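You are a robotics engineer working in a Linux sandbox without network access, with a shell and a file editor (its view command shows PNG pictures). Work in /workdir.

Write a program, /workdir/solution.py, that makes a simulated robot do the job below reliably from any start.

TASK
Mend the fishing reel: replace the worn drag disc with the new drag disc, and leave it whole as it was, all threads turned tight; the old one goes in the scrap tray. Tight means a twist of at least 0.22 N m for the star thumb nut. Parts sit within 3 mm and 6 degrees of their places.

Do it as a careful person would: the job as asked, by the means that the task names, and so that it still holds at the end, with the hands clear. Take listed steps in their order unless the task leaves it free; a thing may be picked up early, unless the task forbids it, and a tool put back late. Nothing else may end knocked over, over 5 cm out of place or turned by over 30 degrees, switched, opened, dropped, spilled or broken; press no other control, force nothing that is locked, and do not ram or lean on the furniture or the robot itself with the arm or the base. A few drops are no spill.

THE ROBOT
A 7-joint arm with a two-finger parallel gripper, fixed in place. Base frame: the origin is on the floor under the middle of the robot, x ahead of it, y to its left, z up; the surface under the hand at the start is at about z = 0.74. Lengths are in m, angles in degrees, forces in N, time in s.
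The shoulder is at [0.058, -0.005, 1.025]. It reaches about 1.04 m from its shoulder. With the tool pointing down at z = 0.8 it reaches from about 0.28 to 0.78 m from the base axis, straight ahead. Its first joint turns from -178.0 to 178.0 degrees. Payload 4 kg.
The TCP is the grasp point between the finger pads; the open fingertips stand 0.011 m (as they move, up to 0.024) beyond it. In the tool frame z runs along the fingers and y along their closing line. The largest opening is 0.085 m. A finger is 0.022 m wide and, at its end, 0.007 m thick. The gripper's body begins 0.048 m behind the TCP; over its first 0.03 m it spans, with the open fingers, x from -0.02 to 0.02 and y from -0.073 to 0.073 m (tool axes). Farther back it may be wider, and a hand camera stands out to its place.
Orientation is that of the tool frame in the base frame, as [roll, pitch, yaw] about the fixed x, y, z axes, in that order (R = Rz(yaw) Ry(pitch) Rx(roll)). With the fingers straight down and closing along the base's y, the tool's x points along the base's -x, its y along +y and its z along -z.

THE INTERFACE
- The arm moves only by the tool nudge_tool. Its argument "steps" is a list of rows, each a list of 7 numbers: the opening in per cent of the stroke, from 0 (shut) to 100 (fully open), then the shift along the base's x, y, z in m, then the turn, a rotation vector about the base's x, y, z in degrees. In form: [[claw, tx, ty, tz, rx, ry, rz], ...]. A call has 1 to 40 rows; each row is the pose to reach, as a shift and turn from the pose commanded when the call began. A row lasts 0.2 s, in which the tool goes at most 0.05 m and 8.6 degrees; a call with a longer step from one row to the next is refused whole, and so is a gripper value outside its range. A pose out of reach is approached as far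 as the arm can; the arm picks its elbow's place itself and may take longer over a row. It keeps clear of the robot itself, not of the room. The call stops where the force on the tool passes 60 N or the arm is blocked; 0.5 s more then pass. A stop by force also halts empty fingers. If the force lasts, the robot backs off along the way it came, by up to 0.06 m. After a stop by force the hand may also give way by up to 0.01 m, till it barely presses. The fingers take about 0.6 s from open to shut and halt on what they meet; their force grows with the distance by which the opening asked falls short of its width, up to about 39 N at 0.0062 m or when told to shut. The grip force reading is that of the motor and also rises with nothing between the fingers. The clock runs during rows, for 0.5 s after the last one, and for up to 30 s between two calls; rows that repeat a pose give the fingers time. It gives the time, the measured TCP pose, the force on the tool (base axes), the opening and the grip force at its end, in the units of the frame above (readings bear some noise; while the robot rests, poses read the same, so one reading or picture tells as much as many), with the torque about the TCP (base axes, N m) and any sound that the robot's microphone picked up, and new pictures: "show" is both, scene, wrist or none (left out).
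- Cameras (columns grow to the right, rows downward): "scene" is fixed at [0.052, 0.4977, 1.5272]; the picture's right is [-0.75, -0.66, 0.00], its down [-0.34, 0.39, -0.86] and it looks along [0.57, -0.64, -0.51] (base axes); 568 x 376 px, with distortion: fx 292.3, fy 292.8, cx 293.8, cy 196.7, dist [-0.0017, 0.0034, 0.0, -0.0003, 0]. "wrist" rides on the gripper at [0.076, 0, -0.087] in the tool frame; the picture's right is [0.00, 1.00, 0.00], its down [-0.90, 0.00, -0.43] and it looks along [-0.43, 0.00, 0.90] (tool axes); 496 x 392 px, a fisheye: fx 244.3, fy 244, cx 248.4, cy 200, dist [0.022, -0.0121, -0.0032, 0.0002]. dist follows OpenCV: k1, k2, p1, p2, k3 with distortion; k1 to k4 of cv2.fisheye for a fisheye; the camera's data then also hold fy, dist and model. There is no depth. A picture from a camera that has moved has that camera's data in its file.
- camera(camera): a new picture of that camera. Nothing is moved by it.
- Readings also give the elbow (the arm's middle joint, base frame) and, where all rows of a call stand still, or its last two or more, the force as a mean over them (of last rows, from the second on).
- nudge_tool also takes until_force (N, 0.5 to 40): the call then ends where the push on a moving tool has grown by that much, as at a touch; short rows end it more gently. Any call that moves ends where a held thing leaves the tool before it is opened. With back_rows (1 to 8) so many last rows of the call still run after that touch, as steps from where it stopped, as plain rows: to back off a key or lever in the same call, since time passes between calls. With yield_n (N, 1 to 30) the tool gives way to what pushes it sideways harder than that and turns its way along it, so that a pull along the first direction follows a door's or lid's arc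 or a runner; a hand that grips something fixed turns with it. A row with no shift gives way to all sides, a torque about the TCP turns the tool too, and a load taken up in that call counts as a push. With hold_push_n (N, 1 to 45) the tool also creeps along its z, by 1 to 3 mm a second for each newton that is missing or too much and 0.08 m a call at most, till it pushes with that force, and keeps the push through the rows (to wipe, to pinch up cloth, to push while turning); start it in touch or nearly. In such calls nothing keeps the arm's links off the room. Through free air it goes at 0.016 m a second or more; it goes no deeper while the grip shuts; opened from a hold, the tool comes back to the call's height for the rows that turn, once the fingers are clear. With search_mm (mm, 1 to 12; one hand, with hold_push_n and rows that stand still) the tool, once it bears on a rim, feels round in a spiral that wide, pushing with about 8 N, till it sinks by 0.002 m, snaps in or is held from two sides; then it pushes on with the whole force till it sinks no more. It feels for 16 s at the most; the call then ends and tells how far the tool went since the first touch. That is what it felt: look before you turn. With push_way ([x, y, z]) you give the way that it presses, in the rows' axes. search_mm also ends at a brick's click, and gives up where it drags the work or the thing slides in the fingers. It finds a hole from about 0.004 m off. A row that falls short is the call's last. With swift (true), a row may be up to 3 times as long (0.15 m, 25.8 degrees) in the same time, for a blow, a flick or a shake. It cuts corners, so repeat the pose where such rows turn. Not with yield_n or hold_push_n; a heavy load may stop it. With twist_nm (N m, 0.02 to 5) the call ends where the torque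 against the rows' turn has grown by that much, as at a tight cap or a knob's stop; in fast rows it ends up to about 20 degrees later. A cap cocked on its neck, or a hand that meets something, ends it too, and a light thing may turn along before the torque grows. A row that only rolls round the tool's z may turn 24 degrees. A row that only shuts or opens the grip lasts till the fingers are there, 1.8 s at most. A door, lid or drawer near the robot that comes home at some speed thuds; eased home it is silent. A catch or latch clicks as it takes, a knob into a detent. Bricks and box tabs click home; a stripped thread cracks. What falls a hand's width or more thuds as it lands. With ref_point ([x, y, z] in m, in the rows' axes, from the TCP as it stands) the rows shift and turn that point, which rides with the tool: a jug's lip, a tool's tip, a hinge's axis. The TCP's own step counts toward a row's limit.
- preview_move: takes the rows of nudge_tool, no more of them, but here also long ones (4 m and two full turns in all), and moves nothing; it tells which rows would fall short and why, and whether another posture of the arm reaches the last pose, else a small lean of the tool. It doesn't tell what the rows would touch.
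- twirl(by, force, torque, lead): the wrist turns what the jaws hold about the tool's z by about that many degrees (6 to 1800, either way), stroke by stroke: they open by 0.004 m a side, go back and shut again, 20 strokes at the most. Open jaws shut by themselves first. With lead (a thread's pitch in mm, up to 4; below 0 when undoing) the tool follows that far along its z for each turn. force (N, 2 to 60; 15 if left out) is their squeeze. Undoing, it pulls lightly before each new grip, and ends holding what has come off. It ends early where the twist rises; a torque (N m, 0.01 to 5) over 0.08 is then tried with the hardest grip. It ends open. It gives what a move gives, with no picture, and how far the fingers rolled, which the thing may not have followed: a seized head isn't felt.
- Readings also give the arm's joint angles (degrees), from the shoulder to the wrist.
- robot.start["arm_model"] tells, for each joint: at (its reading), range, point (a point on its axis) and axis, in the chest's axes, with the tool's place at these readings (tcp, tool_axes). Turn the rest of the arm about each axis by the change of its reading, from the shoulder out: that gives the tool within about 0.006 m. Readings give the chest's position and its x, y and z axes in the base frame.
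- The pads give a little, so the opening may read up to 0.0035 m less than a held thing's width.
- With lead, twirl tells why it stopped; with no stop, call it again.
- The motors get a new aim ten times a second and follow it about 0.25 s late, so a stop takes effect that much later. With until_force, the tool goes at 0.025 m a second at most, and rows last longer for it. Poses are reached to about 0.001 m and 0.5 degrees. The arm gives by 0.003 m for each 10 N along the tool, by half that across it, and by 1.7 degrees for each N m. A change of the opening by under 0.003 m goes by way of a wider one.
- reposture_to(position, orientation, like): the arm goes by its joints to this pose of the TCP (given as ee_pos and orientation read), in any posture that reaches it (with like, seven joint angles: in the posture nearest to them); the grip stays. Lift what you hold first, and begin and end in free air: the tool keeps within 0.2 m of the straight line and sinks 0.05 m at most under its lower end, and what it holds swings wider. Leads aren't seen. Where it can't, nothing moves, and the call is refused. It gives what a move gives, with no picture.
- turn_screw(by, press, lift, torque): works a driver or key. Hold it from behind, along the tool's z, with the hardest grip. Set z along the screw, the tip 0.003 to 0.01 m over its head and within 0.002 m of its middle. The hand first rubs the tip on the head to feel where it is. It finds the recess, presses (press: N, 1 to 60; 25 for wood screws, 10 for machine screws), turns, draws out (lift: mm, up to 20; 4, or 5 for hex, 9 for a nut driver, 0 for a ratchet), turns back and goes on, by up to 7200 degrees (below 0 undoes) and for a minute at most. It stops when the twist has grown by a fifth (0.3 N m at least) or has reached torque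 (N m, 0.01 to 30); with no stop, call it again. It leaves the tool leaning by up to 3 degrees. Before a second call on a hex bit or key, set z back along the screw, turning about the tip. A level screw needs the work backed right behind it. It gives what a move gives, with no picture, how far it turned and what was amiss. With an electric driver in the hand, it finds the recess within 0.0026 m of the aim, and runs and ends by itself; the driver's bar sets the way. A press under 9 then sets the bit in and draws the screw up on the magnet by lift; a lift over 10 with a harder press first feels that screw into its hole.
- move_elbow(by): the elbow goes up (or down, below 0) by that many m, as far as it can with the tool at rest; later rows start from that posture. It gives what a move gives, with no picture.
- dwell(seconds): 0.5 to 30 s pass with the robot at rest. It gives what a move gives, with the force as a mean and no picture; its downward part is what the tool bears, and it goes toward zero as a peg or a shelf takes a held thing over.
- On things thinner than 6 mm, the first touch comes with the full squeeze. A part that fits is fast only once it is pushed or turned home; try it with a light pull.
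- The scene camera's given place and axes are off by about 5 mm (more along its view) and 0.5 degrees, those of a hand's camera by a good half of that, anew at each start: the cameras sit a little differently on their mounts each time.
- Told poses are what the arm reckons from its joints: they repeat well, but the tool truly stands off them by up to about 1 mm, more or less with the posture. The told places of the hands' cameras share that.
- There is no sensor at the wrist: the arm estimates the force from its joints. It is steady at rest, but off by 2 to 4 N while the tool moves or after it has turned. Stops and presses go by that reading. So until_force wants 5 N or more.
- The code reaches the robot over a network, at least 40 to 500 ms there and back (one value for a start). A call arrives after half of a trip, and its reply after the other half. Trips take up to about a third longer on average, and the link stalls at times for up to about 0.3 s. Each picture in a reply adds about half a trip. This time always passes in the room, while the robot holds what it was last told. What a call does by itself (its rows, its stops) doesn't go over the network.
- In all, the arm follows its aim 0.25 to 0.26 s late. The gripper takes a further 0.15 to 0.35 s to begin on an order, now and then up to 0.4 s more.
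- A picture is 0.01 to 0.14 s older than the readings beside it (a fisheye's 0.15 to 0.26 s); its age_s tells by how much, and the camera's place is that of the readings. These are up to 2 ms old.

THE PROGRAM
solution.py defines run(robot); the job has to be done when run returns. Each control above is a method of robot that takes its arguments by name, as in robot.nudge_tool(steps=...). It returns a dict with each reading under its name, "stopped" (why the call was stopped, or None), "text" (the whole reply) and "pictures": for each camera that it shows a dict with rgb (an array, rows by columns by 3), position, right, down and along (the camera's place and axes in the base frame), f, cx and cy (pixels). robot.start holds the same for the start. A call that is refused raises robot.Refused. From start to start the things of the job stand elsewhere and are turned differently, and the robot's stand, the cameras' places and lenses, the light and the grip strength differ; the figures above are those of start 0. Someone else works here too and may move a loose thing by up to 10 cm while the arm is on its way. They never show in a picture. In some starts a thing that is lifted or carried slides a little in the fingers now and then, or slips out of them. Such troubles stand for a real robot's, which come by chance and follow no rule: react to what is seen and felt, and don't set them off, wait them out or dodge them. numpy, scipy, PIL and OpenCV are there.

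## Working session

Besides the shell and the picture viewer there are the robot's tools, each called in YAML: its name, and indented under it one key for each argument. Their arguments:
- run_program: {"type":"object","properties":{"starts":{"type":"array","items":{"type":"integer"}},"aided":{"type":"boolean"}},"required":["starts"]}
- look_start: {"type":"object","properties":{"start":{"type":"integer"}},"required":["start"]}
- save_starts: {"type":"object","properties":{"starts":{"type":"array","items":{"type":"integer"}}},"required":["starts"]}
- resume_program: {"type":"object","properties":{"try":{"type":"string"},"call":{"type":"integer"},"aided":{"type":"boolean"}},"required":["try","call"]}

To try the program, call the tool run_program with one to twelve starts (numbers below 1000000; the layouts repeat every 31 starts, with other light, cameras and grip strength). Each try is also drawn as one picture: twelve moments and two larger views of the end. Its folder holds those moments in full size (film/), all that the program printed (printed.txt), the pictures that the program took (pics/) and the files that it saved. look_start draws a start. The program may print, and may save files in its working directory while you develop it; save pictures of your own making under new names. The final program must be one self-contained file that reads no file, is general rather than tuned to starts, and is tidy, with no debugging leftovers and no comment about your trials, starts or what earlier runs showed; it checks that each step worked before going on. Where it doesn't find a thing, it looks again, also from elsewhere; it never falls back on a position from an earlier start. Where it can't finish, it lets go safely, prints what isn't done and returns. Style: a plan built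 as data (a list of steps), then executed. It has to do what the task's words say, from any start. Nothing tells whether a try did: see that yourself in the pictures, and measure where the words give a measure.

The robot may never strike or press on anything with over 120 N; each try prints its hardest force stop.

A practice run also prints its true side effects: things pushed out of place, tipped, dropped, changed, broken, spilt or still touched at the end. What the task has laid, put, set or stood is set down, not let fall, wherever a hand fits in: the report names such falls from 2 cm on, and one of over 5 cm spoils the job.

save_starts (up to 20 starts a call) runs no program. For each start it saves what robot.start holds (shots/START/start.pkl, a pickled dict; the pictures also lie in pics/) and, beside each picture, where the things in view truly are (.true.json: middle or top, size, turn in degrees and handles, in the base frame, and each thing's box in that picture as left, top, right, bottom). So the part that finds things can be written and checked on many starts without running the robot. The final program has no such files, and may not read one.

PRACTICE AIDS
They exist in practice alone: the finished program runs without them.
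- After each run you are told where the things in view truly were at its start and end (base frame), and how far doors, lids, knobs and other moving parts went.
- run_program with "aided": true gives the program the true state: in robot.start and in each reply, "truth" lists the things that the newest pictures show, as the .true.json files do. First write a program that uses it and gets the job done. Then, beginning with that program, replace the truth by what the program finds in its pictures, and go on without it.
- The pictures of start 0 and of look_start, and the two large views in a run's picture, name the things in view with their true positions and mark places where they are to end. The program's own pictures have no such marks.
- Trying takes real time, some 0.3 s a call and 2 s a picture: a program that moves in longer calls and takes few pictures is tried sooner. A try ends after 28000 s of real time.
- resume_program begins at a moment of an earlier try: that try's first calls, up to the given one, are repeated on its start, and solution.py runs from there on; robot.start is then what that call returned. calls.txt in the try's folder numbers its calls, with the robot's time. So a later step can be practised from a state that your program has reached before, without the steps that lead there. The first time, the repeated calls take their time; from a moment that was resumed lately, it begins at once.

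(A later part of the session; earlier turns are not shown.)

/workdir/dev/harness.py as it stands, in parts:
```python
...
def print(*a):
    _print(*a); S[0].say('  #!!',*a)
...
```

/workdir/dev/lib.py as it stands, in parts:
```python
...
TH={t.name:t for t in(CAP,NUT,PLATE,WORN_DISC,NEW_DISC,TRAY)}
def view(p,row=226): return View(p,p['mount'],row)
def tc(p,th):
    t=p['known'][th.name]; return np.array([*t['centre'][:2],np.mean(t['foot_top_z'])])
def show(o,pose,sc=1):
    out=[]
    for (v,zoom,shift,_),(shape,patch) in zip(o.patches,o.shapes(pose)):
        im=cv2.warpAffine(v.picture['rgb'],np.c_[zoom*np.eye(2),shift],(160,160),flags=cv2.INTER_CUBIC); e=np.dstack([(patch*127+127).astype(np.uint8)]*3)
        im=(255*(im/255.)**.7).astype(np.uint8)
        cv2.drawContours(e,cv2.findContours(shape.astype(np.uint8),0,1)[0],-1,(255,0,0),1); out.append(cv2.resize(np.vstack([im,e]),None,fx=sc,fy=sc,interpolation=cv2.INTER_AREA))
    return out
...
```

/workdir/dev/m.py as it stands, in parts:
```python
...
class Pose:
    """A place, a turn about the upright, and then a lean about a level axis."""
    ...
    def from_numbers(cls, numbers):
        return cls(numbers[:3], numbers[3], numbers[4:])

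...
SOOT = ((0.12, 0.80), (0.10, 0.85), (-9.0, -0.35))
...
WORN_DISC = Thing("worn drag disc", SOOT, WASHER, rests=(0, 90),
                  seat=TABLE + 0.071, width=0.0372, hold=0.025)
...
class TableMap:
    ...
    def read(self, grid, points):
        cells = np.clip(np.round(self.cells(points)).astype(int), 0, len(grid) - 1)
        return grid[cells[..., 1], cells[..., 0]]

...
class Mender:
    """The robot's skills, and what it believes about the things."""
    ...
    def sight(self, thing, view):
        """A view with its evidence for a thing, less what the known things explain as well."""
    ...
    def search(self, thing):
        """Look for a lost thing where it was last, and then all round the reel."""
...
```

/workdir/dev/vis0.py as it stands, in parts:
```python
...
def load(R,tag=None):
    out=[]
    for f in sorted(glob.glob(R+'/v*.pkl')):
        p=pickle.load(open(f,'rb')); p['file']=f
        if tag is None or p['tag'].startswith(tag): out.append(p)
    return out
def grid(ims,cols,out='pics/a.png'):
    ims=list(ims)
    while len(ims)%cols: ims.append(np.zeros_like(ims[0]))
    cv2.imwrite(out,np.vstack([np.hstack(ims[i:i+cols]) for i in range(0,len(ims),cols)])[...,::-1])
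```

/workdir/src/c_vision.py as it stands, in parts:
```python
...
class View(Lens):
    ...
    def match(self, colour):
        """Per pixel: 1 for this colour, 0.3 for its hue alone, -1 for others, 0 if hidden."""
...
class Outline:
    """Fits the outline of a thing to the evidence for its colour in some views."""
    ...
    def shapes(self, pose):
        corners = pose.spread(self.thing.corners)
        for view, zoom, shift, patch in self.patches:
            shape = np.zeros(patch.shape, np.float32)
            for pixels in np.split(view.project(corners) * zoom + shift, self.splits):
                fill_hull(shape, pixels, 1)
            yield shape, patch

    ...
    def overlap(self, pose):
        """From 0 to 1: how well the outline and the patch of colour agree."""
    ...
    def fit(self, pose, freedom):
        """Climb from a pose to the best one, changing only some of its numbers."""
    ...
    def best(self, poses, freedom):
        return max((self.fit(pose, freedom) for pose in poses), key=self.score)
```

```bash
cd /workdir && ls runs | tail -12; grep -n "tighten_nut\|TWIST" runs/022_start30/log.txt | cut -c1-260 | head -60
```

```text
021_start22
021_start24
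021_start28
021_start29
022_start0
022_start1
022_start23
022_start24
022_start25
022_start26
022_start27
022_start30
426:317 PIC tighten_nut>put_on>hold_square>pick_up>pick_up>confirm
432:320 PIC tighten_nut>put_on>hold_square>pick_up>pick_up>confirm
448:331 PIC tighten_nut>put_on>search>look_from
452:335 PIC tighten_nut>put_on>search>look_from
456:339 PIC tighten_nut>put_on>search>look_from
459:341 PIC tighten_nut>put_on>search>look_from
461:343 PIC tighten_nut>put_on>search>look_from
463:345 PIC tighten_nut>put_on>search>look_from
471:349 PIC tighten_nut>put_on>hold_square>pick_up>pick_up>confirm
477:352 PIC tighten_nut>put_on>hold_square>pick_up>pick_up>confirm
487:359 PIC tighten_nut>put_on>sight_spindle
491:361 tighten_nut>put_on [0.0783, 0.6107, 0.8853] [-179.9, 0.0, 89.8] F [0.1, 6.6, -3.7] T 0.17 g 0.0432 j 87 49 -2 61 2 70 1 
497:367 PIC tighten_nut>sight_nut>confirm
501:369 tighten_nut>grip_nut [0.0788, 0.6104, 0.8632] [179.9, 0.0, -150.4] F [-3.2, -0.5, 0.6] T 0.05 g 0.0601 j 75 54 -31 63 26 70 106 
504:371 tighten_nut [0.0788, 0.6098, 0.8632] [-179.9, 0.0, 137.7] F [2.3, 7.3, -2.8] T 0.45 g 0.0432 j 81 51 -15 63 13 68 42 ['stopped in row 17: the torque grew by the amount asked; the commanded ']
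505:372 tighten_nut [0.0788, 0.6098, 0.8632] [-179.9, 0.0, 134.7] F [2.3, 8.4, -4.0] T 0.71 g 0.0432 j 82 51 -15 63 12 68 39 
506:373 tighten_nut [0.0788, 0.6098, 0.8632] [-179.9, 0.0, 131.7] F [2.4, 7.7, -3.5] T 0.74 g 0.0432 j 82 51 -14 63 12 68 36 
507:374 tighten_nut [0.0787, 0.6098, 0.8632] [-179.9, 0.0, 128.6] F [3.3, 7.7, -3.3] T 0.59 g 0.0432 j 82 51 -13 63 11 68 34 
508:375 tighten_nut [0.0788, 0.6098, 0.8632] [-179.9, 0.0, 128.6] F [3.2, 7.7, -3.4] T 0.56 g 0.0601 j 82 51 -13 63 11 68 34 
509:  #!! TWIST [0.71, 0.74, 0.59] 0.12 0.0 0.0432 0.8397303800213285
510:376 tighten_nut>grip_nut [0.0792, 0.6104, 0.8627] [-180.0, 0.2, -171.2] F [2.1, 4.5, -0.8] T 0.11 g 0.0601 j 76 53 -27 63 23 69 87 
513:378 tighten_nut [0.0786, 0.6101, 0.8635] [-179.9, 0.1, 124.1] F [0.8, 5.6, -3.7] T 0.4 g 0.0432 j 82 51 -13 63 11 68 29 ['stopped in row 15: the torque grew by the amount asked; the commanded ']
514:379 tighten_nut [0.0786, 0.6101, 0.8635] [-179.9, 0.1, 120.9] F [2.0, 7.1, -2.4] T 0.42 g 0.0432 j 82 51 -12 63 10 68 26 
515:380 tighten_nut [0.0786, 0.6101, 0.8635] [-179.9, 0.1, 118.2] F [2.6, 6.1, -2.3] T 0.36 g 0.0432 j 83 51 -12 63 10 68 24 
516:381 tighten_nut [0.0786, 0.6101, 0.8635] [-179.9, 0.1, 115.0] F [2.8, 6.1, -2.7] T 0.26 g 0.0432 j 83 51 -11 63 9 68 21 
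517:382 tighten_nut [0.0786, 0.6101, 0.8635] [-179.9, 0.1, 115.0] F [2.2, 5.9, -2.6] T 0.25 g 0.0601 j 83 51 -11 63 9 68 21 
518:  #!! TWIST [0.42, 0.36, 0.26] 0.1 0.0 0.0432 0.8394850463971067
519:383 tighten_nut>grip_nut [0.079, 0.6102, 0.863] [179.8, 0.1, 174.8] F [-2.4, 1.0, -0.8] T 0.13 g 0.0601 j 77 52 -25 63 21 69 74 
522:385 tighten_nut [0.0787, 0.6103, 0.8625] [179.9, -0.1, 87.9] F [5.1, 7.7, -5.0] T 0.42 g 0.0432 j 85 50 -6 63 5 67 -3 ['stopped in row 21: the torque grew by the amount asked; the commanded ']
523:386 tighten_nut [0.0787, 0.6103, 0.8625] [179.9, -0.1, 85.1] F [4.7, 7.4, -4.6] T 0.48 g 0.0432 j 86 50 -5 63 4 67 -6 
524:387 tighten_nut [0.0787, 0.6103, 0.8625] [179.9, -0.1, 82.5] F [5.5, 6.9, -3.9] T 0.51 g 0.0432 j 86 50 -5 63 4 67 -8 
525:388 tighten_nut [0.0787, 0.6103, 0.8625] [179.9, -0.1, 79.3] F [4.4, 7.6, -4.5] T 0.48 g 0.0432 j 86 50 -4 63 3 67 -11 
526:389 tighten_nut [0.0787, 0.6104, 0.8627] [179.9, -0.1, 79.3] F [6.2, 8.4, -5.0] T 0.55 g 0.0601 j 86 50 -4 63 3 67 -11 
527:  #!! TWIST [0.48, 0.51, 0.48] -0.06 0.0 0.0432 0.8391660463971068
528:390 tighten_nut>grip_nut [0.0785, 0.6103, 0.8627] [179.8, 0.1, -160.5] F [1.1, -1.5, 0.6] T -0.13 g 0.0601 j 74 54 -32 63 27 70 95 
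531:392 tighten_nut [0.0784, 0.6102, 0.8624] [-179.9, 0.0, 141.5] F [2.8, 5.3, -1.7] T 0.42 g 0.0432 j 79 52 -20 63 16 68 43 ['stopped in row 15: the torque grew by the amount asked; the commanded ']
532:393 tighten_nut [0.0784, 0.6102, 0.8624] [-179.9, 0.0, 138.3] F [3.7, 5.6, -2.4] T 0.47 g 0.0432 j 80 52 -19 63 16 68 41 
533:394 tighten_nut [0.0784, 0.6102, 0.8624] [-179.9, 0.0, 135.3] F [2.5, 5.1, -1.6] T 0.53 g 0.0432 j 80 52 -18 63 15 68 38 
534:395 tighten_nut [0.0784, 0.6102, 0.8623] [-179.9, -0.1, 132.4] F [1.6, 5.5, -2.1] T 0.3 g 0.0432 j 80 51 -18 63 15 68 35 
535:396 tighten_nut [0.0784, 0.6103, 0.8625] [-179.9, -0.1, 132.4] F [1.0, 4.5, -2.1] T 0.39 g 0.0601 j 80 51 -18 63 15 68 35 
536:  #!! TWIST [0.47, 0.53, 0.3] 0.04 0.0 0.0432 0.8389430469788836
537:397 tighten_nut>grip_nut [0.0787, 0.6105, 0.8616] [179.7, 0.0, -167.4] F [-0.4, 0.4, 1.2] T 0.08 g 0.0601 j 74 54 -31 63 27 70 88 
540:399 tighten_nut [0.0785, 0.6107, 0.8619] [-179.8, 0.1, 102.5] F [4.0, 8.8, -4.0] T 0.48 g 0.0432 j 83 51 -12 63 10 68 9 ['stopped in row 21: the torque grew by the amount asked; the commanded ']
541:400 tighten_nut [0.0786, 0.6107, 0.8619] [-179.8, 0.1, 99.9] F [4.8, 7.6, -4.4] T 0.67 g 0.0432 j 83 51 -11 63 9 67 6 
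542:401 tighten_nut [0.0786, 0.6107, 0.8619] [-179.8, 0.1, 96.9] F [4.8, 8.5, -4.8] T 0.79 g 0.0432 j 83 51 -10 63 8 67 4 
543:402 tighten_nut [0.0786, 0.6107, 0.8619] [-179.8, 0.1, 93.8] F [3.0, 8.5, -4.7] T 0.75 g 0.0432 j 84 51 -10 63 8 67 1 
544:403 tighten_nut [0.0786, 0.6107, 0.8621] [-179.8, 0.1, 93.8] F [3.5, 8.6, -5.3] T 0.57 g 0.0601 j 84 51 -10 63 8 67 1 
545:  #!! TWIST [0.67, 0.79, 0.75] 0.17 0.0 0.0432 0.8386143794395514
546:404 tighten_nut>grip_nut [0.079, 0.6104, 0.8616] [179.8, 0.0, 154.1] F [0.8, 3.3, -3.6] T 0.25 g 0.0601 j 78 52 -24 63 20 68 54 
549:406 tighten_nut [0.0787, 0.61, 0.8623] [-179.9, 0.0, 103.6] F [3.9, 5.6, 0.7] T 0.49 g 0.0432 j 82 51 -12 63 10 67 9 ['stopped in row 12: the torque grew by the amount asked; the commanded ']
550:407 tighten_nut [0.0787, 0.61, 0.8623] [180.0, 0.0, 100.4] F [4.0, 5.2, 0.4] T 0.45 g 0.0432 j 83 51 -12 63 10 67 6 
551:408 tighten_nut [0.0786, 0.61, 0.8622] [-179.9, 0.0, 97.7] F [5.1, 6.6, -0.4] T 0.43 g 0.0432 j 83 50 -11 63 9 67 4 
552:409 tighten_nut [0.0786, 0.61, 0.8622] [-179.9, 0.0, 94.4] F [3.8, 5.6, -2.1] T 0.51 g 0.0432 j 83 50 -10 63 9 67 1 
553:410 tighten_nut [0.0786, 0.61, 0.8623] [-179.9, 0.0, 94.4] F [3.9, 6.0, -1.9] T 0.49 g 0.0601 j 83 50 -10 63 9 67 1 
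554:  #!! TWIST [0.45, 0.43, 0.51] -0.03 0.0 0.0432 0.8384163800213286
555:411 tighten_nut>grip_nut [0.0787, 0.6094, 0.8614] [179.7, -0.1, 154.2] F [1.1, -0.4, 1.8] T 0.05 g 0.0601 j 77 52 -24 64 21 68 54 
558:413 tighten_nut [0.0783, 0.6103, 0.8617] [180.0, 0.3, 117.5] F [1.5, 1.9, -1.4] T 0.49 g 0.0432 j 81 51 -16 62 14 68 21 ['stopped in row 9: the torque grew by the amount asked; the commanded p']
559:414 tighten_nut [0.0783, 0.6103, 0.8617] [-180.0, 0.2, 114.5] F [2.1, 2.8, -1.2] T 0.38 g 0.0432 j 81 51 -15 63 13 68 18 
560:415 tighten_nut [0.0784, 0.6103, 0.8617] [-180.0, 0.2, 111.3] F [2.7, 3.3, -0.9] T 0.27 g 0.0432 j 82 51 -15 63 12 68 16 
561:416 tighten_nut [0.0784, 0.6103, 0.8617] [180.0, 0.2, 108.4] F [3.1, 3.4, -0.6] T 0.28 g 0.0432 j 82 51 -14 63 12 68 13 
```

```bash
cd /workdir && cat dev/ed.py dev/lib.py dev/t12.py; grep "  # found\|#!!\|best" runs/022_start27/log.txt | cut -c1-200 | head -90
```

```text
def sub(f,a,b,n=1):
    f='/workdir/src/'+{'a':'a_geometry.py','b':'b_things.py','c':'c_vision.py','d':'d_arm.py','e':'e_mender.py'}[f]
    s=open(f).read(); assert s.count(a)>=1,('missing',a); assert n==0 or s.count(a)==n,('many',a); open(f,'w').write(s.replace(a,b))
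def between(f,a,b,new):
    f='/workdir/src/'+{'a':'a_geometry.py','b':'b_things.py','c':'c_vision.py','d':'d_arm.py','e':'e_mender.py'}[f]
    s=open(f).read(); i=s.index(a); j=s.index(b,i+1); open(f,'w').write(s[:i]+new+s[j:])
from m import *
import pickle,glob,sys,time
from vis0 import grid, load
np.set_printoptions(suppress=True,linewidth=170,precision=2)
TH={t.name:t for t in(CAP,NUT,PLATE,WORN_DISC,NEW_DISC,TRAY)}
def view(p,row=226): return View(p,p['mount'],row)
def tc(p,th):
    t=p['known'][th.name]; return np.array([*t['centre'][:2],np.mean(t['foot_top_z'])])
def show(o,pose,sc=1):
    out=[]
    for (v,zoom,shift,_),(shape,patch) in zip(o.patches,o.shapes(pose)):
        im=cv2.warpAffine(v.picture['rgb'],np.c_[zoom*np.eye(2),shift],(160,160),flags=cv2.INTER_CUBIC); e=np.dstack([(patch*127+127).astype(np.uint8)]*3)
        im=(255*(im/255.)**.7).astype(np.uint8)
        cv2.drawContours(e,cv2.findContours(shape.astype(np.uint8),0,1)[0],-1,(255,0,0),1); out.append(cv2.resize(np.vstack([im,e]),None,fx=sc,fy=sc,interpolation=cv2.INTER_AREA))
    return out
def mapimg(t):
    im=cv2.applyColorMap(np.clip((t.heights-TABLE)*1500,0,255).astype(np.uint8),cv2.COLORMAP_VIRIDIS)[...,::-1].copy(); im[t.bare>0]//=2; im[t.bare>0]+=np.array([0,0,100],np.uint8); return im[::-1]
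from lib import *
def triples(R):
    P=[p for p in load(R) if p['tag'].endswith('search>look_from') or p['tag'].endswith('look_round')]
    return [P[i:i+3] for i in range(0,len(P)-2,3)]
ims=[]
if __name__=='__main__':
  for R in sorted(glob.glob('runs/021_*')+glob.glob('runs/017_*')):
    for T in triples(R):
        c=tc(T[1],NUT); vs=[view(p) for p in T]
        if apart(vs[1].eye,c)>0.04 or c[2]>0.75: continue
        tilt=T[1]['known'][NUT.name]['tilt']
        ev=[np.maximum(v.match(BRASS),0) for v in vs]
        lum=[np.maximum(v.rgb[...,0]-v.rgb[...,2],0) for v in vs]
        out=[]
        for maps in (ev,lum):
            zs=np.arange(0,.016,.0002); sc=[]
            for z in zs:
                pts=lattice(c,TABLE+z,.03,.0005); w=apart(pts,c)>.012
                a=[v.sample(e,pts) for v,e in zip(vs,maps)]
                sc.append((a[0]*a[1]*a[2]*w).sum())
            out.append(round(zs[np.argmax(sc)]*1000,1))
        print(R[-7:],tilt,out)
        o=Outline(NUT,[(v,v.match(BRASS)) for v in vs],c); p=o.best([Pose(c,y,(tilt,0)) for y in(0,20,40)],o.SLIDE)
        if tilt or len(ims)<9: ims+=show(o,p,.85)
  grid(ims,9)
     best 20912 [517.36 277.78 751.  ] [0. 0.]
  # found scrap tray at [517.36 277.78 751.  ] tilt 0 err [-0.64  0.78  0.  ] true tilt 0 dyaw 0
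     best 8637 [465.11 417.53 744.5 ] [0. 0.]
     best 8831 [464.49 417.53 747.5 ] [-7.   11.31]
  # found new drag disc at [465.11 417.53 744.5 ] tilt 0 err [-0.89  0.53  0.  ] true tilt 0 dyaw -14
  #!! DROP star thumb nut 77 -64
  #!! Trouble in the step 'unscrew the star thumb nut and set it aside': the star thumb nut slipped out of the fingers
     best 5506 [432.23 531.89 746.  ] [0. 0.]
     best 5740 [432.6  532.01 748.83] [-67.   179.24]
  # found star thumb nut at [432.23 531.89 746.  ] tilt 180 err [-0.77 -0.11  0.  ] true tilt 180 dyaw 0
  #!! DROP worn drag disc 15 -67
  #!! Trouble in the step 'lay the worn drag disc in the scrap tray': the worn drag disc slipped out of the fingers
     best 4272 [596.72 511.6  788.5 ] [0. 0.]
     best 4384 [595.22 511.1  776.17] [ 105.67 -148.57]
  # found worn drag disc at [596.72 511.6  788.5 ] tilt 0 err [ 218.72 -130.4    30.5 ] true tilt 90 dyaw 7
  #!! Trouble in the step 'lay the worn drag disc in the scrap tray': the fingers missed the worn drag disc
     best 4042 [597.6  510.35 788.5 ] [0. 0.]
     best 4209 [594.22 511.47 774.33] [-182.    0.]
  # found worn drag disc at [597.6  510.35 788.5 ] tilt 0 err [ 219.6  -131.65   30.5 ] true tilt 90 dyaw 7
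  #!! Trouble in the step 'lay the worn drag disc in the scrap tray': the fingers missed the worn drag disc
     best 4295 [597.22 510.22 788.5 ] [0. 0.]
     best 4458 [594.72 511.6  775.17] [-107.  -147.9]
  # found worn drag disc at [597.22 510.22 788.5 ] tilt 0 err [ 219.22 -131.78   30.5 ] true tilt 90 dyaw 7
  #!! Trouble in the step 'lay the worn drag disc in the scrap tray': the fingers missed the worn drag disc
     best 5291 [621.22 485.22 788.5 ] [0. 0.]
     best 5458 [622.72 483.72 776.33] [-1.    4.02]
  # found worn drag disc at [621.22 485.22 788.5 ] tilt 0 err [ 243.22 -156.78   30.5 ] true tilt 90 dyaw 7
  #!! Trouble in the step 'lay the worn drag disc in the scrap tray': the fingers missed the worn drag disc
     best 4559 [609.22 501.6  788.5 ] [0. 0.]
     best 4989 [608.85 502.47 801.67] [-31.    21.98]
  # found worn drag disc at [608.85 502.47 801.67] tilt 38 err [ 230.85 -139.53   43.67] true tilt 90 dyaw 17
  #!! Trouble in the step 'lay the worn drag disc in the scrap tray': the fingers missed the worn drag disc
  #!! Not done: lay the worn drag disc in the scrap tray; put the new drag disc on; put the pressure plate back; put the star thumb nut back and turn it tight; put the spindle cap back and press it ho
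  #!! cpu 27 calls 289 clock 522.6
```

```bash
cd /workdir && cat > dev/t20.py <<'EOF'
import glob,re
import numpy as np
for f in sorted(glob.glob('runs/0[12][0-9]_*/log.txt')):
    if int(f[5:8])<19: continue
    L=open(f).read().split('\n'); ov=[]; best=[]
    for i,l in enumerate(L):
        if 'PIC' in l and 'sight_bore' not in l: ov=[];best=[]
        if l.startswith('     overlap'): ov.append(float(re.search(r' (\d\.\d+) \[',l).group(1)))
        if l.startswith('     best'): best.append(int(l.split()[1]))
        if l.startswith('  # found') and 'tray' not in l:
            m=re.search(r'found (.*) at \[(.*?)\] tilt (\d+) err \[(.*?)\] true tilt (\d+)',l)
            if not m: print(l); continue
            e=np.array(m.group(4).split(),float); p=np.array(m.group(2).split(),float)
            if m.group(1)=='new drag disc' and i<120: continue
            print(f[5:16].ljust(12),m.group(1)[:10].ljust(10),'z',int(p[2]),'tilt',m.group(3),m.group(5),'err %.1f %.1f'%(np.linalg.norm(e[:2]),e[2]),'BAD' if np.linalg.norm(e)>4 else '',ov,best)
EOF
python3 dev/t20.py | sort -k2,3 -s
```

```text
021_start28  new drag d z 744 tilt 0 0 err 1.4 0.0  [0.99, 0.99, 0.99, 0.99] [9815]
022_start0/  new drag d z 758 tilt 90 90 err 1.3 0.5  [0.97] [3371, 3477]
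022_start0/  new drag d z 744 tilt 0 180 err 0.9 0.0  [0.98] [9380]
022_start0/  new drag d z 744 tilt 0 180 err 1.4 0.0  [0.98, 0.98] [9269, 9415]
022_start1/  new drag d z 787 tilt 89 90 err 1.2 4.3 BAD [0.88, 0.24] [2405, 2799]
022_start1/  new drag d z 744 tilt 0 0 err 1.2 0.0  [0.99, 0.99, 0.99] [9853]
022_start24  new drag d z 756 tilt 33 34 err 0.2 2.2  [0.98] [7336, 9097]
022_start24  new drag d z 744 tilt 0 0 err 0.5 0.0  [0.99, 0.99, 0.98, 0.99] [9818]
022_start26  new drag d z 744 tilt 0 0 err 2.0 -12.0 BAD [0.99] [7415, 10076]
022_start26  new drag d z 744 tilt 0 0 err 1.8 -12.0 BAD [0.99] [7403, 10030]
022_start26  new drag d z 744 tilt 0 0 err 1.6 0.0  [0.99, 0.99, 0.99] [9860]
022_start30  new drag d z 744 tilt 0 8 err 0.2 -2.5  [0.98] [9929, 10567]
021_start15  pressure p z 746 tilt 0 0 err 1.5 0.0  [0.98, 0.68, 0.58, 0.48] [7773]
021_start20  pressure p z 746 tilt 0 0 err 1.6 0.0  [0.96, 0.71, 0.4, 0.35] [8195]
021_start22  pressure p z 746 tilt 180 180 err 0.5 0.0  [0.97, 0.97, 0.97, 0.98] [10585]
021_start22  pressure p z 746 tilt 180 180 err 0.6 0.0  [0.98, 0.98, 0.98, 0.98] [10534]
021_start22  pressure p z 746 tilt 180 180 err 1.7 0.0  [0.97, 0.97, 0.97, 0.97] [10623]
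021_start22  pressure p z 746 tilt 0 0 err 1.5 0.0  [0.96, 0.55, 0.59, 0.65] [8193]
021_start28  pressure p z 746 tilt 0 0 err 1.0 0.0  [0.97, 0.72, 0.63, 0.66] [7260]
021_start29  pressure p z 746 tilt 0 0 err 0.2 0.0  [0.97] [8204]
022_start23  pressure p z 746 tilt 180 180 err 0.7 0.0  [0.98, 0.97, 0.97, 0.98] [10347]
022_start23  pressure p z 746 tilt 180 180 err 0.6 0.0  [0.97, 0.97, 0.97, 0.97] [9631]
022_start23  pressure p z 746 tilt 0 0 err 0.2 0.0  [0.92, 0.7, 0.66, 0.67] [7581]
022_start23  pressure p z 746 tilt 0 0 err 0.1 0.0  [0.95, 0.72, 0.72, 0.7] [7620]
022_start24  pressure p z 746 tilt 0 0 err 0.8 0.0  [0.97, 0.59, 0.62] [7673]
022_start25  pressure p z 746 tilt 0 0 err 0.8 0.0  [0.97, 0.28] [8365]
022_start25  pressure p z 809 tilt 0 1 err 0.8 1.5  [0.95, 0.67, 0.6] [7389, 7411]
022_start26  pressure p z 809 tilt 0 2 err 0.9 2.0  [0.99, 0.69, 0.7] [8587, 8621]
019_start13  spindle ca z 747 tilt 90 90 err 1.2 -0.2  [0.9, 0.9] [4108, 4433]
019_start13  spindle ca z 747 tilt 180 180 err 1.2 -0.0  [0.95] [3799, 3568]
019_start13  spindle ca z 747 tilt 0 135 err 0.9 -2.0  [0.95] [3794, 3912]
019_start13  spindle ca z 747 tilt 180 180 err 1.4 -0.0  [0.95] [3794, 3578]
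019_start13  spindle ca z 747 tilt 180 180 err 1.1 -0.0  [0.95] [3791, 3581]
019_start13  spindle ca z 747 tilt 0 90 err 1.0 -0.5  [0.9] [4060, 4248]
019_start13  spindle ca z 747 tilt 0 90 err 0.5 -0.5  [0.95] [3810, 3962]
019_start13  spindle ca z 747 tilt 0 90 err 0.5 -0.5  [0.91] [4168, 4352]
019_start13  spindle ca z 747 tilt 0 90 err 0.6 -0.0  [0.92, 0.91] [4208, 4373]
019_start14  spindle ca z 747 tilt 0 90 err 1.4 -0.0  [0.9] [4100, 4329]
019_start14  spindle ca z 747 tilt 0 90 err 1.0 -0.5  [0.91, 0.91] [4076, 4113]
019_start14  spindle ca z 747 tilt 0 90 err 0.7 -0.5  [0.89] [3853, 4059]
019_start14  spindle ca z 747 tilt 0 90 err 0.5 -0.5  [0.89] [3845, 4100]
019_start14  spindle ca z 747 tilt 90 90 err 0.5 -0.2  [0.89, 0.89] [3921, 4230]
019_start14  spindle ca z 747 tilt 0 90 err 0.6 -0.5  [0.9] [3968, 4129]
019_start14  spindle ca z 747 tilt 0 90 err 1.3 -0.5  [0.88, 0.88] [3739, 3987]
019_start14  spindle ca z 747 tilt 90 90 err 1.0 -0.2  [0.87] [3827, 4158]
019_start14  spindle ca z 747 tilt 0 90 err 1.3 -0.5  [0.89] [4114, 4354]
019_start4/  spindle ca z 747 tilt 0 90 err 1.5 -0.5  [0.92] [3667, 3773]
019_start4/  spindle ca z 747 tilt 0 86 err 2.4 -0.5  [0.9] [4292, 4595]
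019_start4/  spindle ca z 747 tilt 0 86 err 0.9 -0.5  [0.91] [3802, 3979]
019_start4/  spindle ca z 747 tilt 90 90 err 58.1 -0.2 BAD [0.9] [4106, 4419]
019_start4/  spindle ca z 747 tilt 0 90 err 1.9 -0.5  [0.9] [3632, 3762]
019_start4/  spindle ca z 747 tilt 0 90 err 1.1 -0.5  [0.91] [4277, 4443]
019_start7/  spindle ca z 747 tilt 180 180 err 0.5 -0.0  [0.95] [3752, 3498]
019_start7/  spindle ca z 747 tilt 180 180 err 0.6 -0.0  [0.95] [3700, 3479]
019_start7/  spindle ca z 747 tilt 180 180 err 0.5 -0.0  [0.95] [3766, 3550]
019_start7/  spindle ca z 747 tilt 180 180 err 0.5 -0.0  [0.95] [3633, 3480]
019_start7/  spindle ca z 747 tilt 0 90 err 0.3 -0.0  [0.91] [4285, 4540]
019_start7/  spindle ca z 747 tilt 0 90 err 0.4 -0.0  [0.9, 0.89] [4244, 4535]
020_start13  spindle ca z 747 tilt 0 0 err 1.0 -0.0  [0.94] [3641]
020_start13  spindle ca z 747 tilt 180 180 err 0.8 -0.0  [0.96] [3731]
020_start13  spindle ca z 747 tilt 90 90 err 0.8 -0.1  [0.92] [4346]
020_start13  spindle ca z 747 tilt 0 0 err 0.6 -0.0  [0.95, 0.95] [4203]
020_start13  spindle ca z 747 tilt 0 0 err 0.5 -0.0  [0.95] [3793]
020_start14  spindle ca z 747 tilt 0 0 err 0.5 -0.0  [0.91] [3904]
020_start14  spindle ca z 747 tilt 90 90 err 1.0 0.5  [0.88, 0.88] [3935]
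020_start14  spindle ca z 747 tilt 0 0 err 1.2 -0.0  [0.94] [4029]
020_start18  spindle ca z 747 tilt 90 90 err 0.2 -0.1  [0.92] [4205]
020_start18  spindle ca z 747 tilt 180 180 err 0.9 -0.0  [0.96] [3826]
020_start18  spindle ca z 747 tilt 90 86 err 0.3 -0.1  [0.92] [4286]
020_start18  spindle ca z 747 tilt 0 0 err 1.1 -0.0  [0.93] [3543]
020_start18  spindle ca z 747 tilt 0 0 err 1.0 -0.0  [0.94] [4046]
020_start19  spindle ca z 747 tilt 0 0 err 1.0 -0.0  [0.9] [3891]
020_start19  spindle ca z 747 tilt 90 90 err 0.5 0.4  [0.91] [4272]
020_start19  spindle ca z 747 tilt 0 0 err 0.7 -0.0  [0.94] [3588]
020_start4/  spindle ca z 747 tilt 90 86 err 2.0 -0.0  [0.93] [3896]
020_start4/  spindle ca z 747 tilt 180 180 err 1.5 -0.0  [0.95] [3788]
020_start4/  spindle ca z 747 tilt 90 86 err 1.4 -0.0  [0.93] [4407]
020_start4/  spindle ca z 747 tilt 0 0 err 0.9 -0.0  [0.94, 0.94] [4135]
020_start4/  spindle ca z 747 tilt 0 0 err 0.9 -0.0  [0.94] [4150]
020_start7/  spindle ca z 747 tilt 90 86 err 0.6 -0.0  [0.92] [4320]
020_start7/  spindle ca z 747 tilt 180 180 err 0.4 -0.0  [0.96] [3843]
020_start7/  spindle ca z 747 tilt 90 86 err 0.3 -0.0  [0.9] [4176]
020_start7/  spindle ca z 748 tilt 90 86 err 0.6 0.0  [0.92] [4231]
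020_start7/  spindle ca z 748 tilt 90 86 err 0.6 0.0  [0.91, 0.91] [4200]
020_start7/  spindle ca z 747 tilt 0 0 err 0.7 -0.0  [0.92] [3542]
020_start7/  spindle ca z 747 tilt 0 0 err 0.3 -0.0  [0.94] [3643]
022_start0/  spindle ca z 852 tilt 0 0 err 0.4 -0.0  [0.89] [3501, 3526]
022_start0/  spindle ca z 747 tilt 0 0 err 1.0 -0.0  [0.91] [3744]
022_start0/  spindle ca z 747 tilt 0 0 err 1.1 -0.0  [0.93] [3535]
022_start0/  spindle ca z 747 tilt 180 180 err 0.5 -0.0  [0.91] [3506]
022_start0/  spindle ca z 747 tilt 180 180 err 0.8 -0.0  [0.94] [3691]
022_start0/  spindle ca z 748 tilt 90 90 err 0.5 -0.0  [0.9] [4050]
022_start0/  spindle ca z 747 tilt 0 0 err 0.4 -0.0  [0.92] [3818]
022_start1/  spindle ca z 833 tilt 45 0 err 2.2 -18.7 BAD [0.88] [460, 3468]
022_start1/  spindle ca z 833 tilt 45 0 err 2.9 -18.8 BAD [0.91] [872, 3740]
022_start1/  spindle ca z 831 tilt 0 0 err 2.6 -21.0 BAD [0.9] [458, 3594]
022_start1/  spindle ca z 854 tilt 8 0 err 1.9 1.5  [0.91] [690, 3724]
022_start1/  spindle ca z 747 tilt 0 0 err 1.0 -0.0  [0.92] [3586]
022_start23  spindle ca z 747 tilt 90 86 err 0.7 -0.0  [0.88, 0.46] [3980]
022_start23  spindle ca z 747 tilt 180 180 err 0.4 -0.0  [0.95] [3721]
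022_start23  spindle ca z 747 tilt 90 90 err 0.6 -0.1  [0.91] [4200]
022_start23  spindle ca z 747 tilt 0 0 err 0.5 -0.0  [0.94] [3597]
022_start24  spindle ca z 810 tilt 0 0 err 0.9 1.0  [0.84, 0.19, 0.32] [3131, 3154]
022_start26  spindle ca z 748 tilt 90 90 err 1.1 -0.0  [0.92] [3800]
022_start26  spindle ca z 747 tilt 0 0 err 0.4 -0.0  [0.95] [3738]
021_start15  star thumb z 746 tilt 0 0 err 0.9 0.0  [0.82] [5343]
021_start15  star thumb z 746 tilt 180 180 err 1.4 0.0  [0.8] [4997]
021_start15  star thumb z 746 tilt 0 0 err 1.4 0.0  [0.81] [5136]
021_start20  star thumb z 746 tilt 0 0 err 1.9 0.0  [0.83] [5387]
021_start20  star thumb z 746 tilt 0 0 err 1.8 0.0  [0.83] [5535]
021_start22  star thumb z 746 tilt 0 0 err 1.4 0.0  [0.82] [5543]
021_start22  star thumb z 746 tilt 180 180 err 1.3 0.0  [0.79] [4966]
021_start22  star thumb z 746 tilt 0 180 err 1.4 0.0  [0.81] [5360]
021_start22  star thumb z 763 tilt 90 180 err 190.3 -75.9 BAD [0.78, 0.63, 0.45] [4567]
021_start22  star thumb z 763 tilt 90 180 err 190.2 -75.8 BAD [0.76, 0.67, 0.44] [4761]
021_start24  star thumb z 746 tilt 0 0 err 0.3 0.0  [0.82] [5387]
021_start28  star thumb z 746 tilt 0 0 err 2.1 0.0  [0.84] [5683, 5937]
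021_start28  star thumb z 762 tilt 90 90 err 0.9 -0.5  [0.76] [2502]
021_start28  star thumb z 746 tilt 0 0 err 1.0 0.0  [0.83] [5520]
021_start29  star thumb z 746 tilt 0 0 err 0.8 0.0  [0.8] [4715]
021_start29  star thumb z 746 tilt 0 180 err 0.8 0.0  [0.79] [4750]
021_start29  star thumb z 839 tilt 0 180 err 0.9 0.0  [0.78, 0.73] []
022_start0/  star thumb z 809 tilt 0 0 err 0.5 1.0  [0.83] [5217, 5221]
022_start0/  star thumb z 746 tilt 0 0 err 1.5 0.0  [0.8, 0.54] [4938]
022_start1/  star thumb z 746 tilt 0 0 err 0.9 0.0  [0.83] [5668]
022_start1/  star thumb z 746 tilt 0 0 err 1.0 0.0  [0.82] [5255]
022_start23  star thumb z 746 tilt 0 0 err 0.8 0.0  [0.81] [5081]
022_start24  star thumb z 746 tilt 0 0 err 0.2 0.0  [0.83] [5713, 5834]
022_start24  star thumb z 746 tilt 0 0 err 0.4 0.0  [0.81] [5174]
022_start25  star thumb z 746 tilt 180 180 err 1.0 0.0  [0.81] [5146]
022_start25  star thumb z 746 tilt 180 180 err 0.7 0.0  [0.82] [5377, 5501]
022_start25  star thumb z 746 tilt 0 0 err 0.8 0.0  [0.8] [5144]
022_start26  star thumb z 746 tilt 0 0 err 0.6 0.0  [0.82] [5445]
022_start26  star thumb z 761 tilt 90 90 err 0.3 0.1  [0.72] [2042]
022_start26  star thumb z 746 tilt 0 0 err 0.5 0.0  [0.82] [5494]
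022_start27  star thumb z 746 tilt 180 180 err 0.8 0.0  [0.83] [5506, 5740]
022_start30  star thumb z 746 tilt 0 0 err 1.4 0.0  [0.82] [5416]
022_start30  star thumb z 746 tilt 0 0 err 1.5 0.0  [0.82] [5307]
022_start30  star thumb z 746 tilt 0 0 err 1.4 0.0  [0.82] [5351]
022_start30  star thumb z 746 tilt 0 0 err 1.1 0.0  [0.82] [5406]
022_start30  star thumb z 746 tilt 0 0 err 1.0 0.0  [0.82] [5346]
022_start30  star thumb z 746 tilt 0 0 err 0.9 0.0  [0.81] [5291]
022_start30  star thumb z 746 tilt 0 0 err 1.5 0.0  [0.82] [5268]
022_start30  star thumb z 746 tilt 0 0 err 1.2 0.0  [0.82] [5342]
022_start30  star thumb z 746 tilt 0 0 err 1.0 0.0  [0.82] [5314]
022_start30  star thumb z 746 tilt 0 0 err 0.9 0.0  [0.81] [5130]
022_start30  star thumb z 746 tilt 0 0 err 0.7 0.0  [0.81] [5137]
021_start29  worn drag  z 744 tilt 0 0 err 3.0 -4.0 BAD [0.93, 0.93, 0.94, 0.6] [8370]
022_start0/  worn drag  z 758 tilt 77 159 err 177.4 8.3 BAD [0.67, 0.59, 0.52] [1587, 2032]
022_start0/  worn drag  z 752 tilt 24 159 err 0.9 2.0  [0.92, 0.73, 0.66, 0.61] [7962, 9087]
022_start0/  worn drag  z 748 tilt 0 180 err 0.2 0.0  [0.92, 0.75, 0.61, 0.41] [8675]
022_start25  worn drag  z 744 tilt 0 0 err 0.4 0.0  [0.97, 0.68, 0.84] [9818, 9989]
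022_start26  worn drag  z 758 tilt 90 90 err 334.0 0.5 BAD [0.7, 0.73, 0.61, 0.61] [2156, 2288]
022_start26  worn drag  z 768 tilt 28 90 err 417.0 10.0 BAD [0.77, 0.66, 0.48, 0.48] [4794, 5478]
022_start26  worn drag  z 744 tilt 0 90 err 577.7 -13.5 BAD [0.71, 0.86, 0.49, 0.73] [11240]
022_start26  worn drag  z 758 tilt 90 90 err 0.7 0.5  [0.79, 0.72, 0.72, 0.75] [2757]
022_start26  worn drag  z 748 tilt 0 180 err 1.6 0.0  [0.9, 0.9, 0.9, 0.9] [8376]
022_start27  worn drag  z 788 tilt 0 90 err 254.6 30.5 BAD [0.85, 0.7, 0.72, 0.74] [4272, 4384]
022_start27  worn drag  z 788 tilt 0 90 err 256.0 30.5 BAD [0.86, 0.72, 0.73, 0.74] [4042, 4209]
022_start27  worn drag  z 788 tilt 0 90 err 255.8 30.5 BAD [0.85, 0.75, 0.74, 0.74] [4295, 4458]
022_start27  worn drag  z 788 tilt 0 90 err 289.4 30.5 BAD [0.85, 0.73, 0.7, 0.71] [5291, 5458]
022_start27  worn drag  z 801 tilt 38 90 err 269.7 43.7 BAD [0.85, 0.73, 0.75, 0.76] [4559, 4989]
022_start30  worn drag  z 816 tilt 42 43 err 2.6 -1.0  [0.88, 0.87, 0.46, 0.66] [4673, 5902]
022_start30  worn drag  z 748 tilt 0 0 err 1.4 0.0  [0.91, 0.92, 0.57, 0.58] [8449]
```

```bash
cd /workdir && grep -n "found worn" runs/022_start2[67]/log.txt runs/022_start0/log.txt | cut -c1-120; cat > dev/t21.py <<'EOF'
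from lib import *
import re
ims=[]
for R in ('runs/022_start27','runs/022_start26','runs/022_start0'):
    L=open(R+'/log.txt').read().split('\n'); pics=[]; k=0
    for l in L:
        if ' PIC ' in l: pics.append(int(l.split()[0]))
        if l.startswith('  # found worn'):
            k+=1
            if R.endswith('27') and k in(2,3,5): continue
            p=np.array(re.search(r'at \[(.*?)\]',l).group(1).split(),float)/1000
            vs=[view(pickle.load(open(f'{R}/v{n:04d}.pkl','rb'))) for n in pics[-3:]]
            o=Outline(WORN_DISC,[(v,v.match(SOOT)) for v in vs],p)
            ims+=show(o,o.fit(Pose(p),o.TUMBLE),.9)
grid(ims,9)
EOF
python3 dev/t21.py
```

```text
runs/022_start26/log.txt:351:  # found worn drag disc at [540.95 404.67 758.47] tilt 90 err [204.95 263.67   0.47] true 
runs/022_start26/log.txt:476:  # found worn drag disc at [523.56 513.42 768.  ] tilt 28 err [187.56 372.42  10.  ] true 
runs/022_start26/log.txt:511:  # found worn drag disc at [791.56 496.29 744.5 ] tilt 0 err [455.56 355.29 -13.5 ] true t
runs/022_start26/log.txt:578:  # found worn drag disc at [336.7  140.96 758.5 ] tilt 90 err [ 0.7  -0.04  0.5 ] true til
runs/022_start26/log.txt:613:  # found worn drag disc at [599.2  291.62 748.5 ] tilt 0 err [-0.8  -1.38  0.  ] true tilt
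runs/022_start27/log.txt:287:  # found worn drag disc at [596.72 511.6  788.5 ] tilt 0 err [ 218.72 -130.4    30.5 ] tru
runs/022_start27/log.txt:309:  # found worn drag disc at [597.6  510.35 788.5 ] tilt 0 err [ 219.6  -131.65   30.5 ] tru
runs/022_start27/log.txt:331:  # found worn drag disc at [597.22 510.22 788.5 ] tilt 0 err [ 219.22 -131.78   30.5 ] tru
runs/022_start27/log.txt:363:  # found worn drag disc at [621.22 485.22 788.5 ] tilt 0 err [ 243.22 -156.78   30.5 ] tru
runs/022_start27/log.txt:385:  # found worn drag disc at [608.85 502.47 801.67] tilt 38 err [ 230.85 -139.53   43.67] tr
runs/022_start0/log.txt:396:  # found worn drag disc at [616.46 -15.52 758.84] tilt 77 err [164.46 -66.52   8.34] true t
runs/022_start0/log.txt:433:  # found worn drag disc at [452.84  50.6  752.5 ] tilt 24 err [ 0.84 -0.4   2.  ] true tilt
runs/022_start0/log.txt:467:  # found worn drag disc at [ 621.77 -279.06  748.5 ] tilt 0 err [-0.23 -0.06  0.  ] true ti
```

View /workdir/pics/a.png

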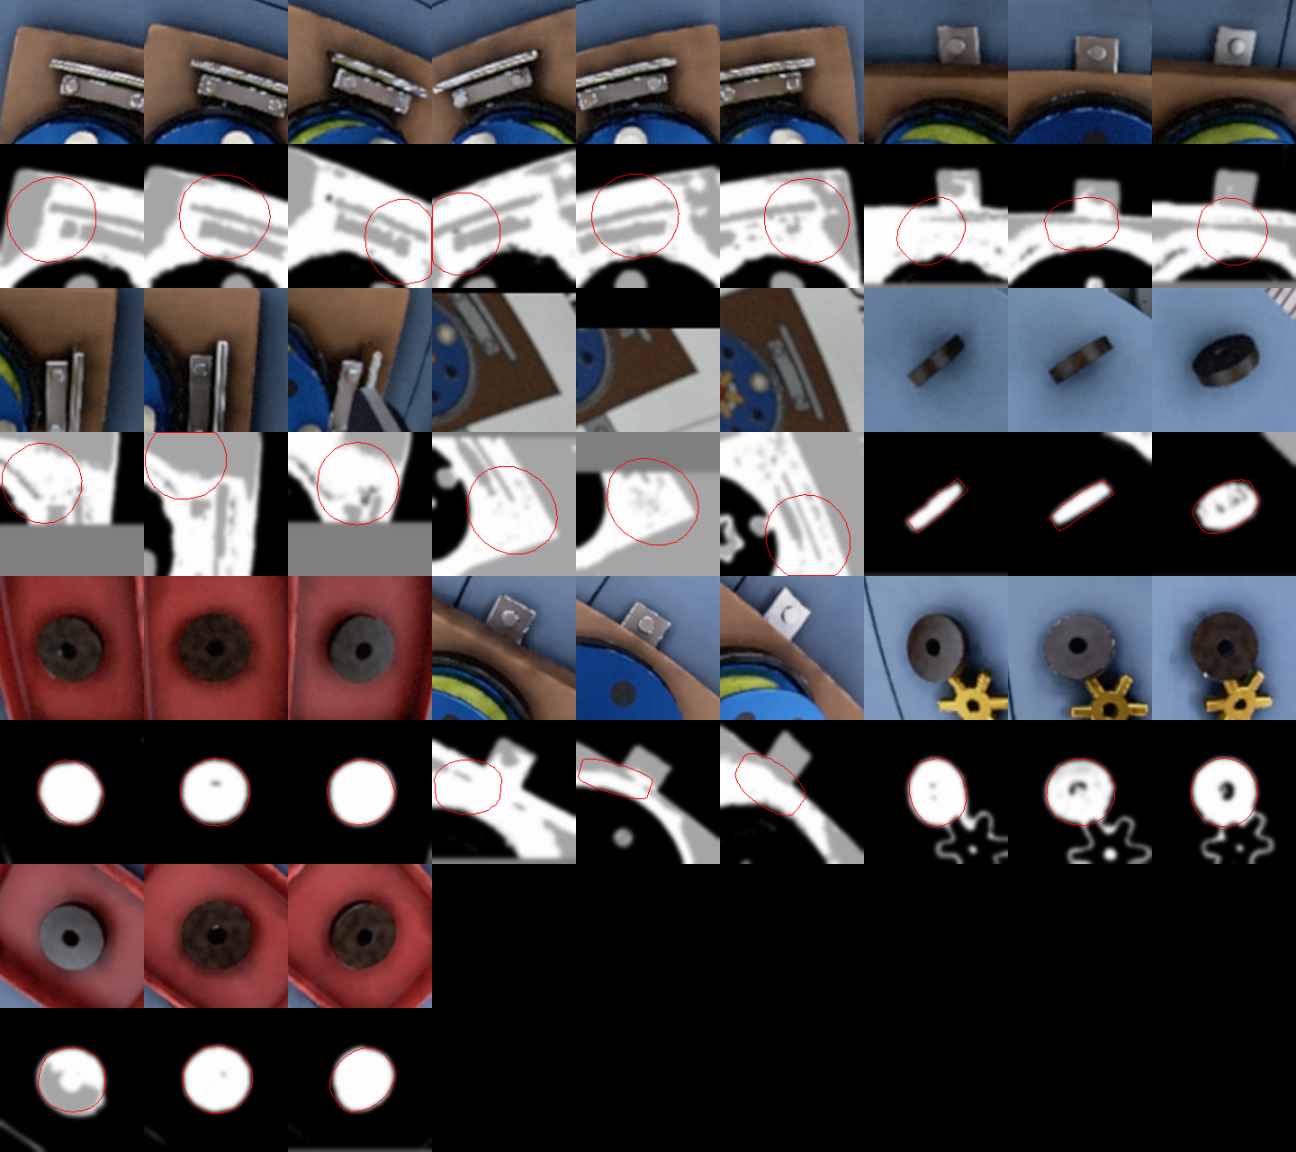

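```bash
cd /workdir && cat > dev/t22.py <<'EOF'
from lib import *
import re
from multiprocessing import Pool
def fake(p):
    m=Mender.__new__(Mender); m.reel=Pose.from_numbers(p['reel']); m.lost=set(); m.held=None; m.where={}
    for th in TH.values():
        if th.name in p['known']: m.where[th]=Pose(tc(p,th),p['known'][th.name]['yaw'])
    return m
def contrast(o,pose):
    a=b=na=nb=0
    for shape,patch in o.shapes(pose):
        fr=cv2.dilate(shape,o.fringe)-shape
        a+=(shape*patch).sum(); na+=shape.sum(); b+=(fr*patch).sum(); nb+=fr.sum()
    return a/na,b/nb
def job(f):
    out=[]
    R=f[:-8]; L=open(f).read().split('\n'); pics=[]
    for i,l in enumerate(L):
        if ' PIC ' in l and l.endswith('search>look_from'): pics.append(int(l.split()[0]))
        if l.startswith('  # found') and len(pics)>2:
            m=re.search(r'found (.*) at \[(.*?)\] tilt (\d+) err \[(.*?)\] true tilt (\d+)',l)
            th=TH[m.group(1)]; p=np.array(m.group(2).split(),float)/1000; e=np.array(m.group(4).split(),float)
            P=[pickle.load(open(f'{R}/v{n:04d}.pkl','rb')) for n in pics[-3:]]
            me=fake(P[1]); o=Outline(th,[me.sight(th,view(q)) for q in P],p)
            pose=o.best([Pose(p,y) for y in ((0,) if th.is_round else (0,45,90,135))],o.TUMBLE); a,b=contrast(o,pose)
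            out.append((th.name[:10],round(float(a-b),2),round(float(a),2),round(float(b),2),round(float(o.overlap(pose)),2),R[5:],int(p[2]*1000),m.group(5),'BAD' if np.linalg.norm(e[:2])>20 else ''))
    return out
if __name__=='__main__':
    r=sum(Pool(8).map(job,sorted(glob.glob('runs/02[12]_*/log.txt'))),[])
    for n in sorted({x[0] for x in r}):
        q=sorted(x for x in r if x[0]==n)
        for x in (q if n.startswith('worn') else q[:7]+q[-1:]): print(*x)
EOF
nproc; python3 dev/t22.py
```

```text
2
new drag d 0.93 0.49 -0.45 0.87 022_start1 787 90 
new drag d 1.33 0.68 -0.65 0.97 022_start27 744 0 
new drag d 1.44 0.62 -0.82 0.97 022_start0 758 90 
new drag d 1.54 0.83 -0.71 0.98 022_start26 744 0 
new drag d 1.55 0.8 -0.75 0.98 022_start0 744 180 
new drag d 1.55 0.84 -0.71 0.98 022_start26 744 0 
new drag d 1.6 0.82 -0.78 0.98 022_start24 756 34 
new drag d 1.66 0.85 -0.81 0.99 022_start1 744 0 
pressure p 1.32 0.66 -0.65 0.95 022_start25 809 1 
pressure p 1.49 0.68 -0.82 0.97 021_start28 746 0 
pressure p 1.5 0.78 -0.72 0.99 022_start26 809 2 
pressure p 1.54 0.73 -0.82 0.98 021_start15 746 0 
pressure p 1.54 0.76 -0.77 0.97 021_start29 746 0 
pressure p 1.55 0.71 -0.84 0.96 022_start23 746 0 
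pressure p 1.55 0.72 -0.83 0.97 022_start24 746 0 
pressure p 1.66 0.82 -0.84 0.97 022_start23 746 180 
scrap tray 1.01 0.56 -0.45 0.8 021_start29 751 0 
scrap tray 1.13 0.59 -0.54 0.82 022_start24 751 0 
scrap tray 1.13 0.6 -0.53 0.82 021_start24 751 0 
scrap tray 1.24 0.71 -0.53 0.88 022_start23 751 0 
scrap tray 1.37 0.77 -0.6 0.91 022_start1 751 0 
scrap tray 1.45 0.78 -0.67 0.92 022_start0 751 0 
scrap tray 1.52 0.82 -0.71 0.93 021_start28 751 0 
scrap tray 1.62 0.89 -0.73 0.96 022_start30 751 0 
spindle ca 1.32 0.54 -0.78 0.83 022_start24 810 0 
spindle ca 1.53 0.64 -0.89 0.88 022_start1 833 0 
spindle ca 1.54 0.64 -0.9 0.89 022_start0 852 0 
spindle ca 1.54 0.65 -0.89 0.89 022_start23 747 86 
spindle ca 1.56 0.66 -0.9 0.91 022_start1 854 0 
spindle ca 1.56 0.67 -0.89 0.9 022_start1 831 0 
spindle ca 1.56 0.68 -0.88 0.9 022_start0 748 90 
spindle ca 1.63 0.73 -0.9 0.95 022_start26 747 0 
star thumb 1.26 0.7 -0.56 0.8 021_start22 763 180 BAD
star thumb 1.31 0.72 -0.59 0.81 021_start22 763 180 BAD
star thumb 1.32 0.35 -0.97 0.72 022_start26 761 90 
star thumb 1.36 0.5 -0.85 0.78 021_start29 839 180 
star thumb 1.38 0.43 -0.95 0.76 021_start28 762 90 
star thumb 1.4 0.52 -0.88 0.81 021_start29 746 0 
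star thumb 1.4 0.52 -0.87 0.79 021_start29 746 180 
star thumb 1.48 0.63 -0.85 0.84 021_start28 746 0 
worn drag  0.23 0.25 0.02 0.68 022_start27 788 90 BAD
worn drag  0.28 0.35 0.07 0.72 022_start27 788 90 BAD
worn drag  0.29 0.3 0.01 0.74 022_start27 788 90 BAD
worn drag  0.29 0.31 0.02 0.75 022_start27 788 90 BAD
worn drag  0.38 0.33 -0.05 0.76 022_start27 801 90 BAD
worn drag  0.38 0.39 0.02 0.78 022_start26 768 90 BAD
worn drag  0.49 0.75 0.26 0.86 022_start26 744 90 BAD
worn drag  0.54 0.3 -0.24 0.68 022_start0 758 159 BAD
worn drag  0.54 0.37 -0.16 0.71 022_start26 758 90 BAD
worn drag  0.97 0.58 -0.38 0.89 022_start30 816 43 
worn drag  1.39 0.45 -0.95 0.79 022_start26 758 90 
worn drag  1.53 0.85 -0.68 0.97 022_start25 744 0 
worn drag  1.57 0.69 -0.88 0.92 022_start0 748 180 
worn drag  1.57 0.74 -0.82 0.92 022_start0 752 159 
worn drag  1.6 0.8 -0.8 0.94 021_start29 744 0 
worn drag  1.65 0.74 -0.91 0.9 022_start26 748 180 
worn drag  1.68 0.76 -0.92 0.91 022_start30 748 0 
```

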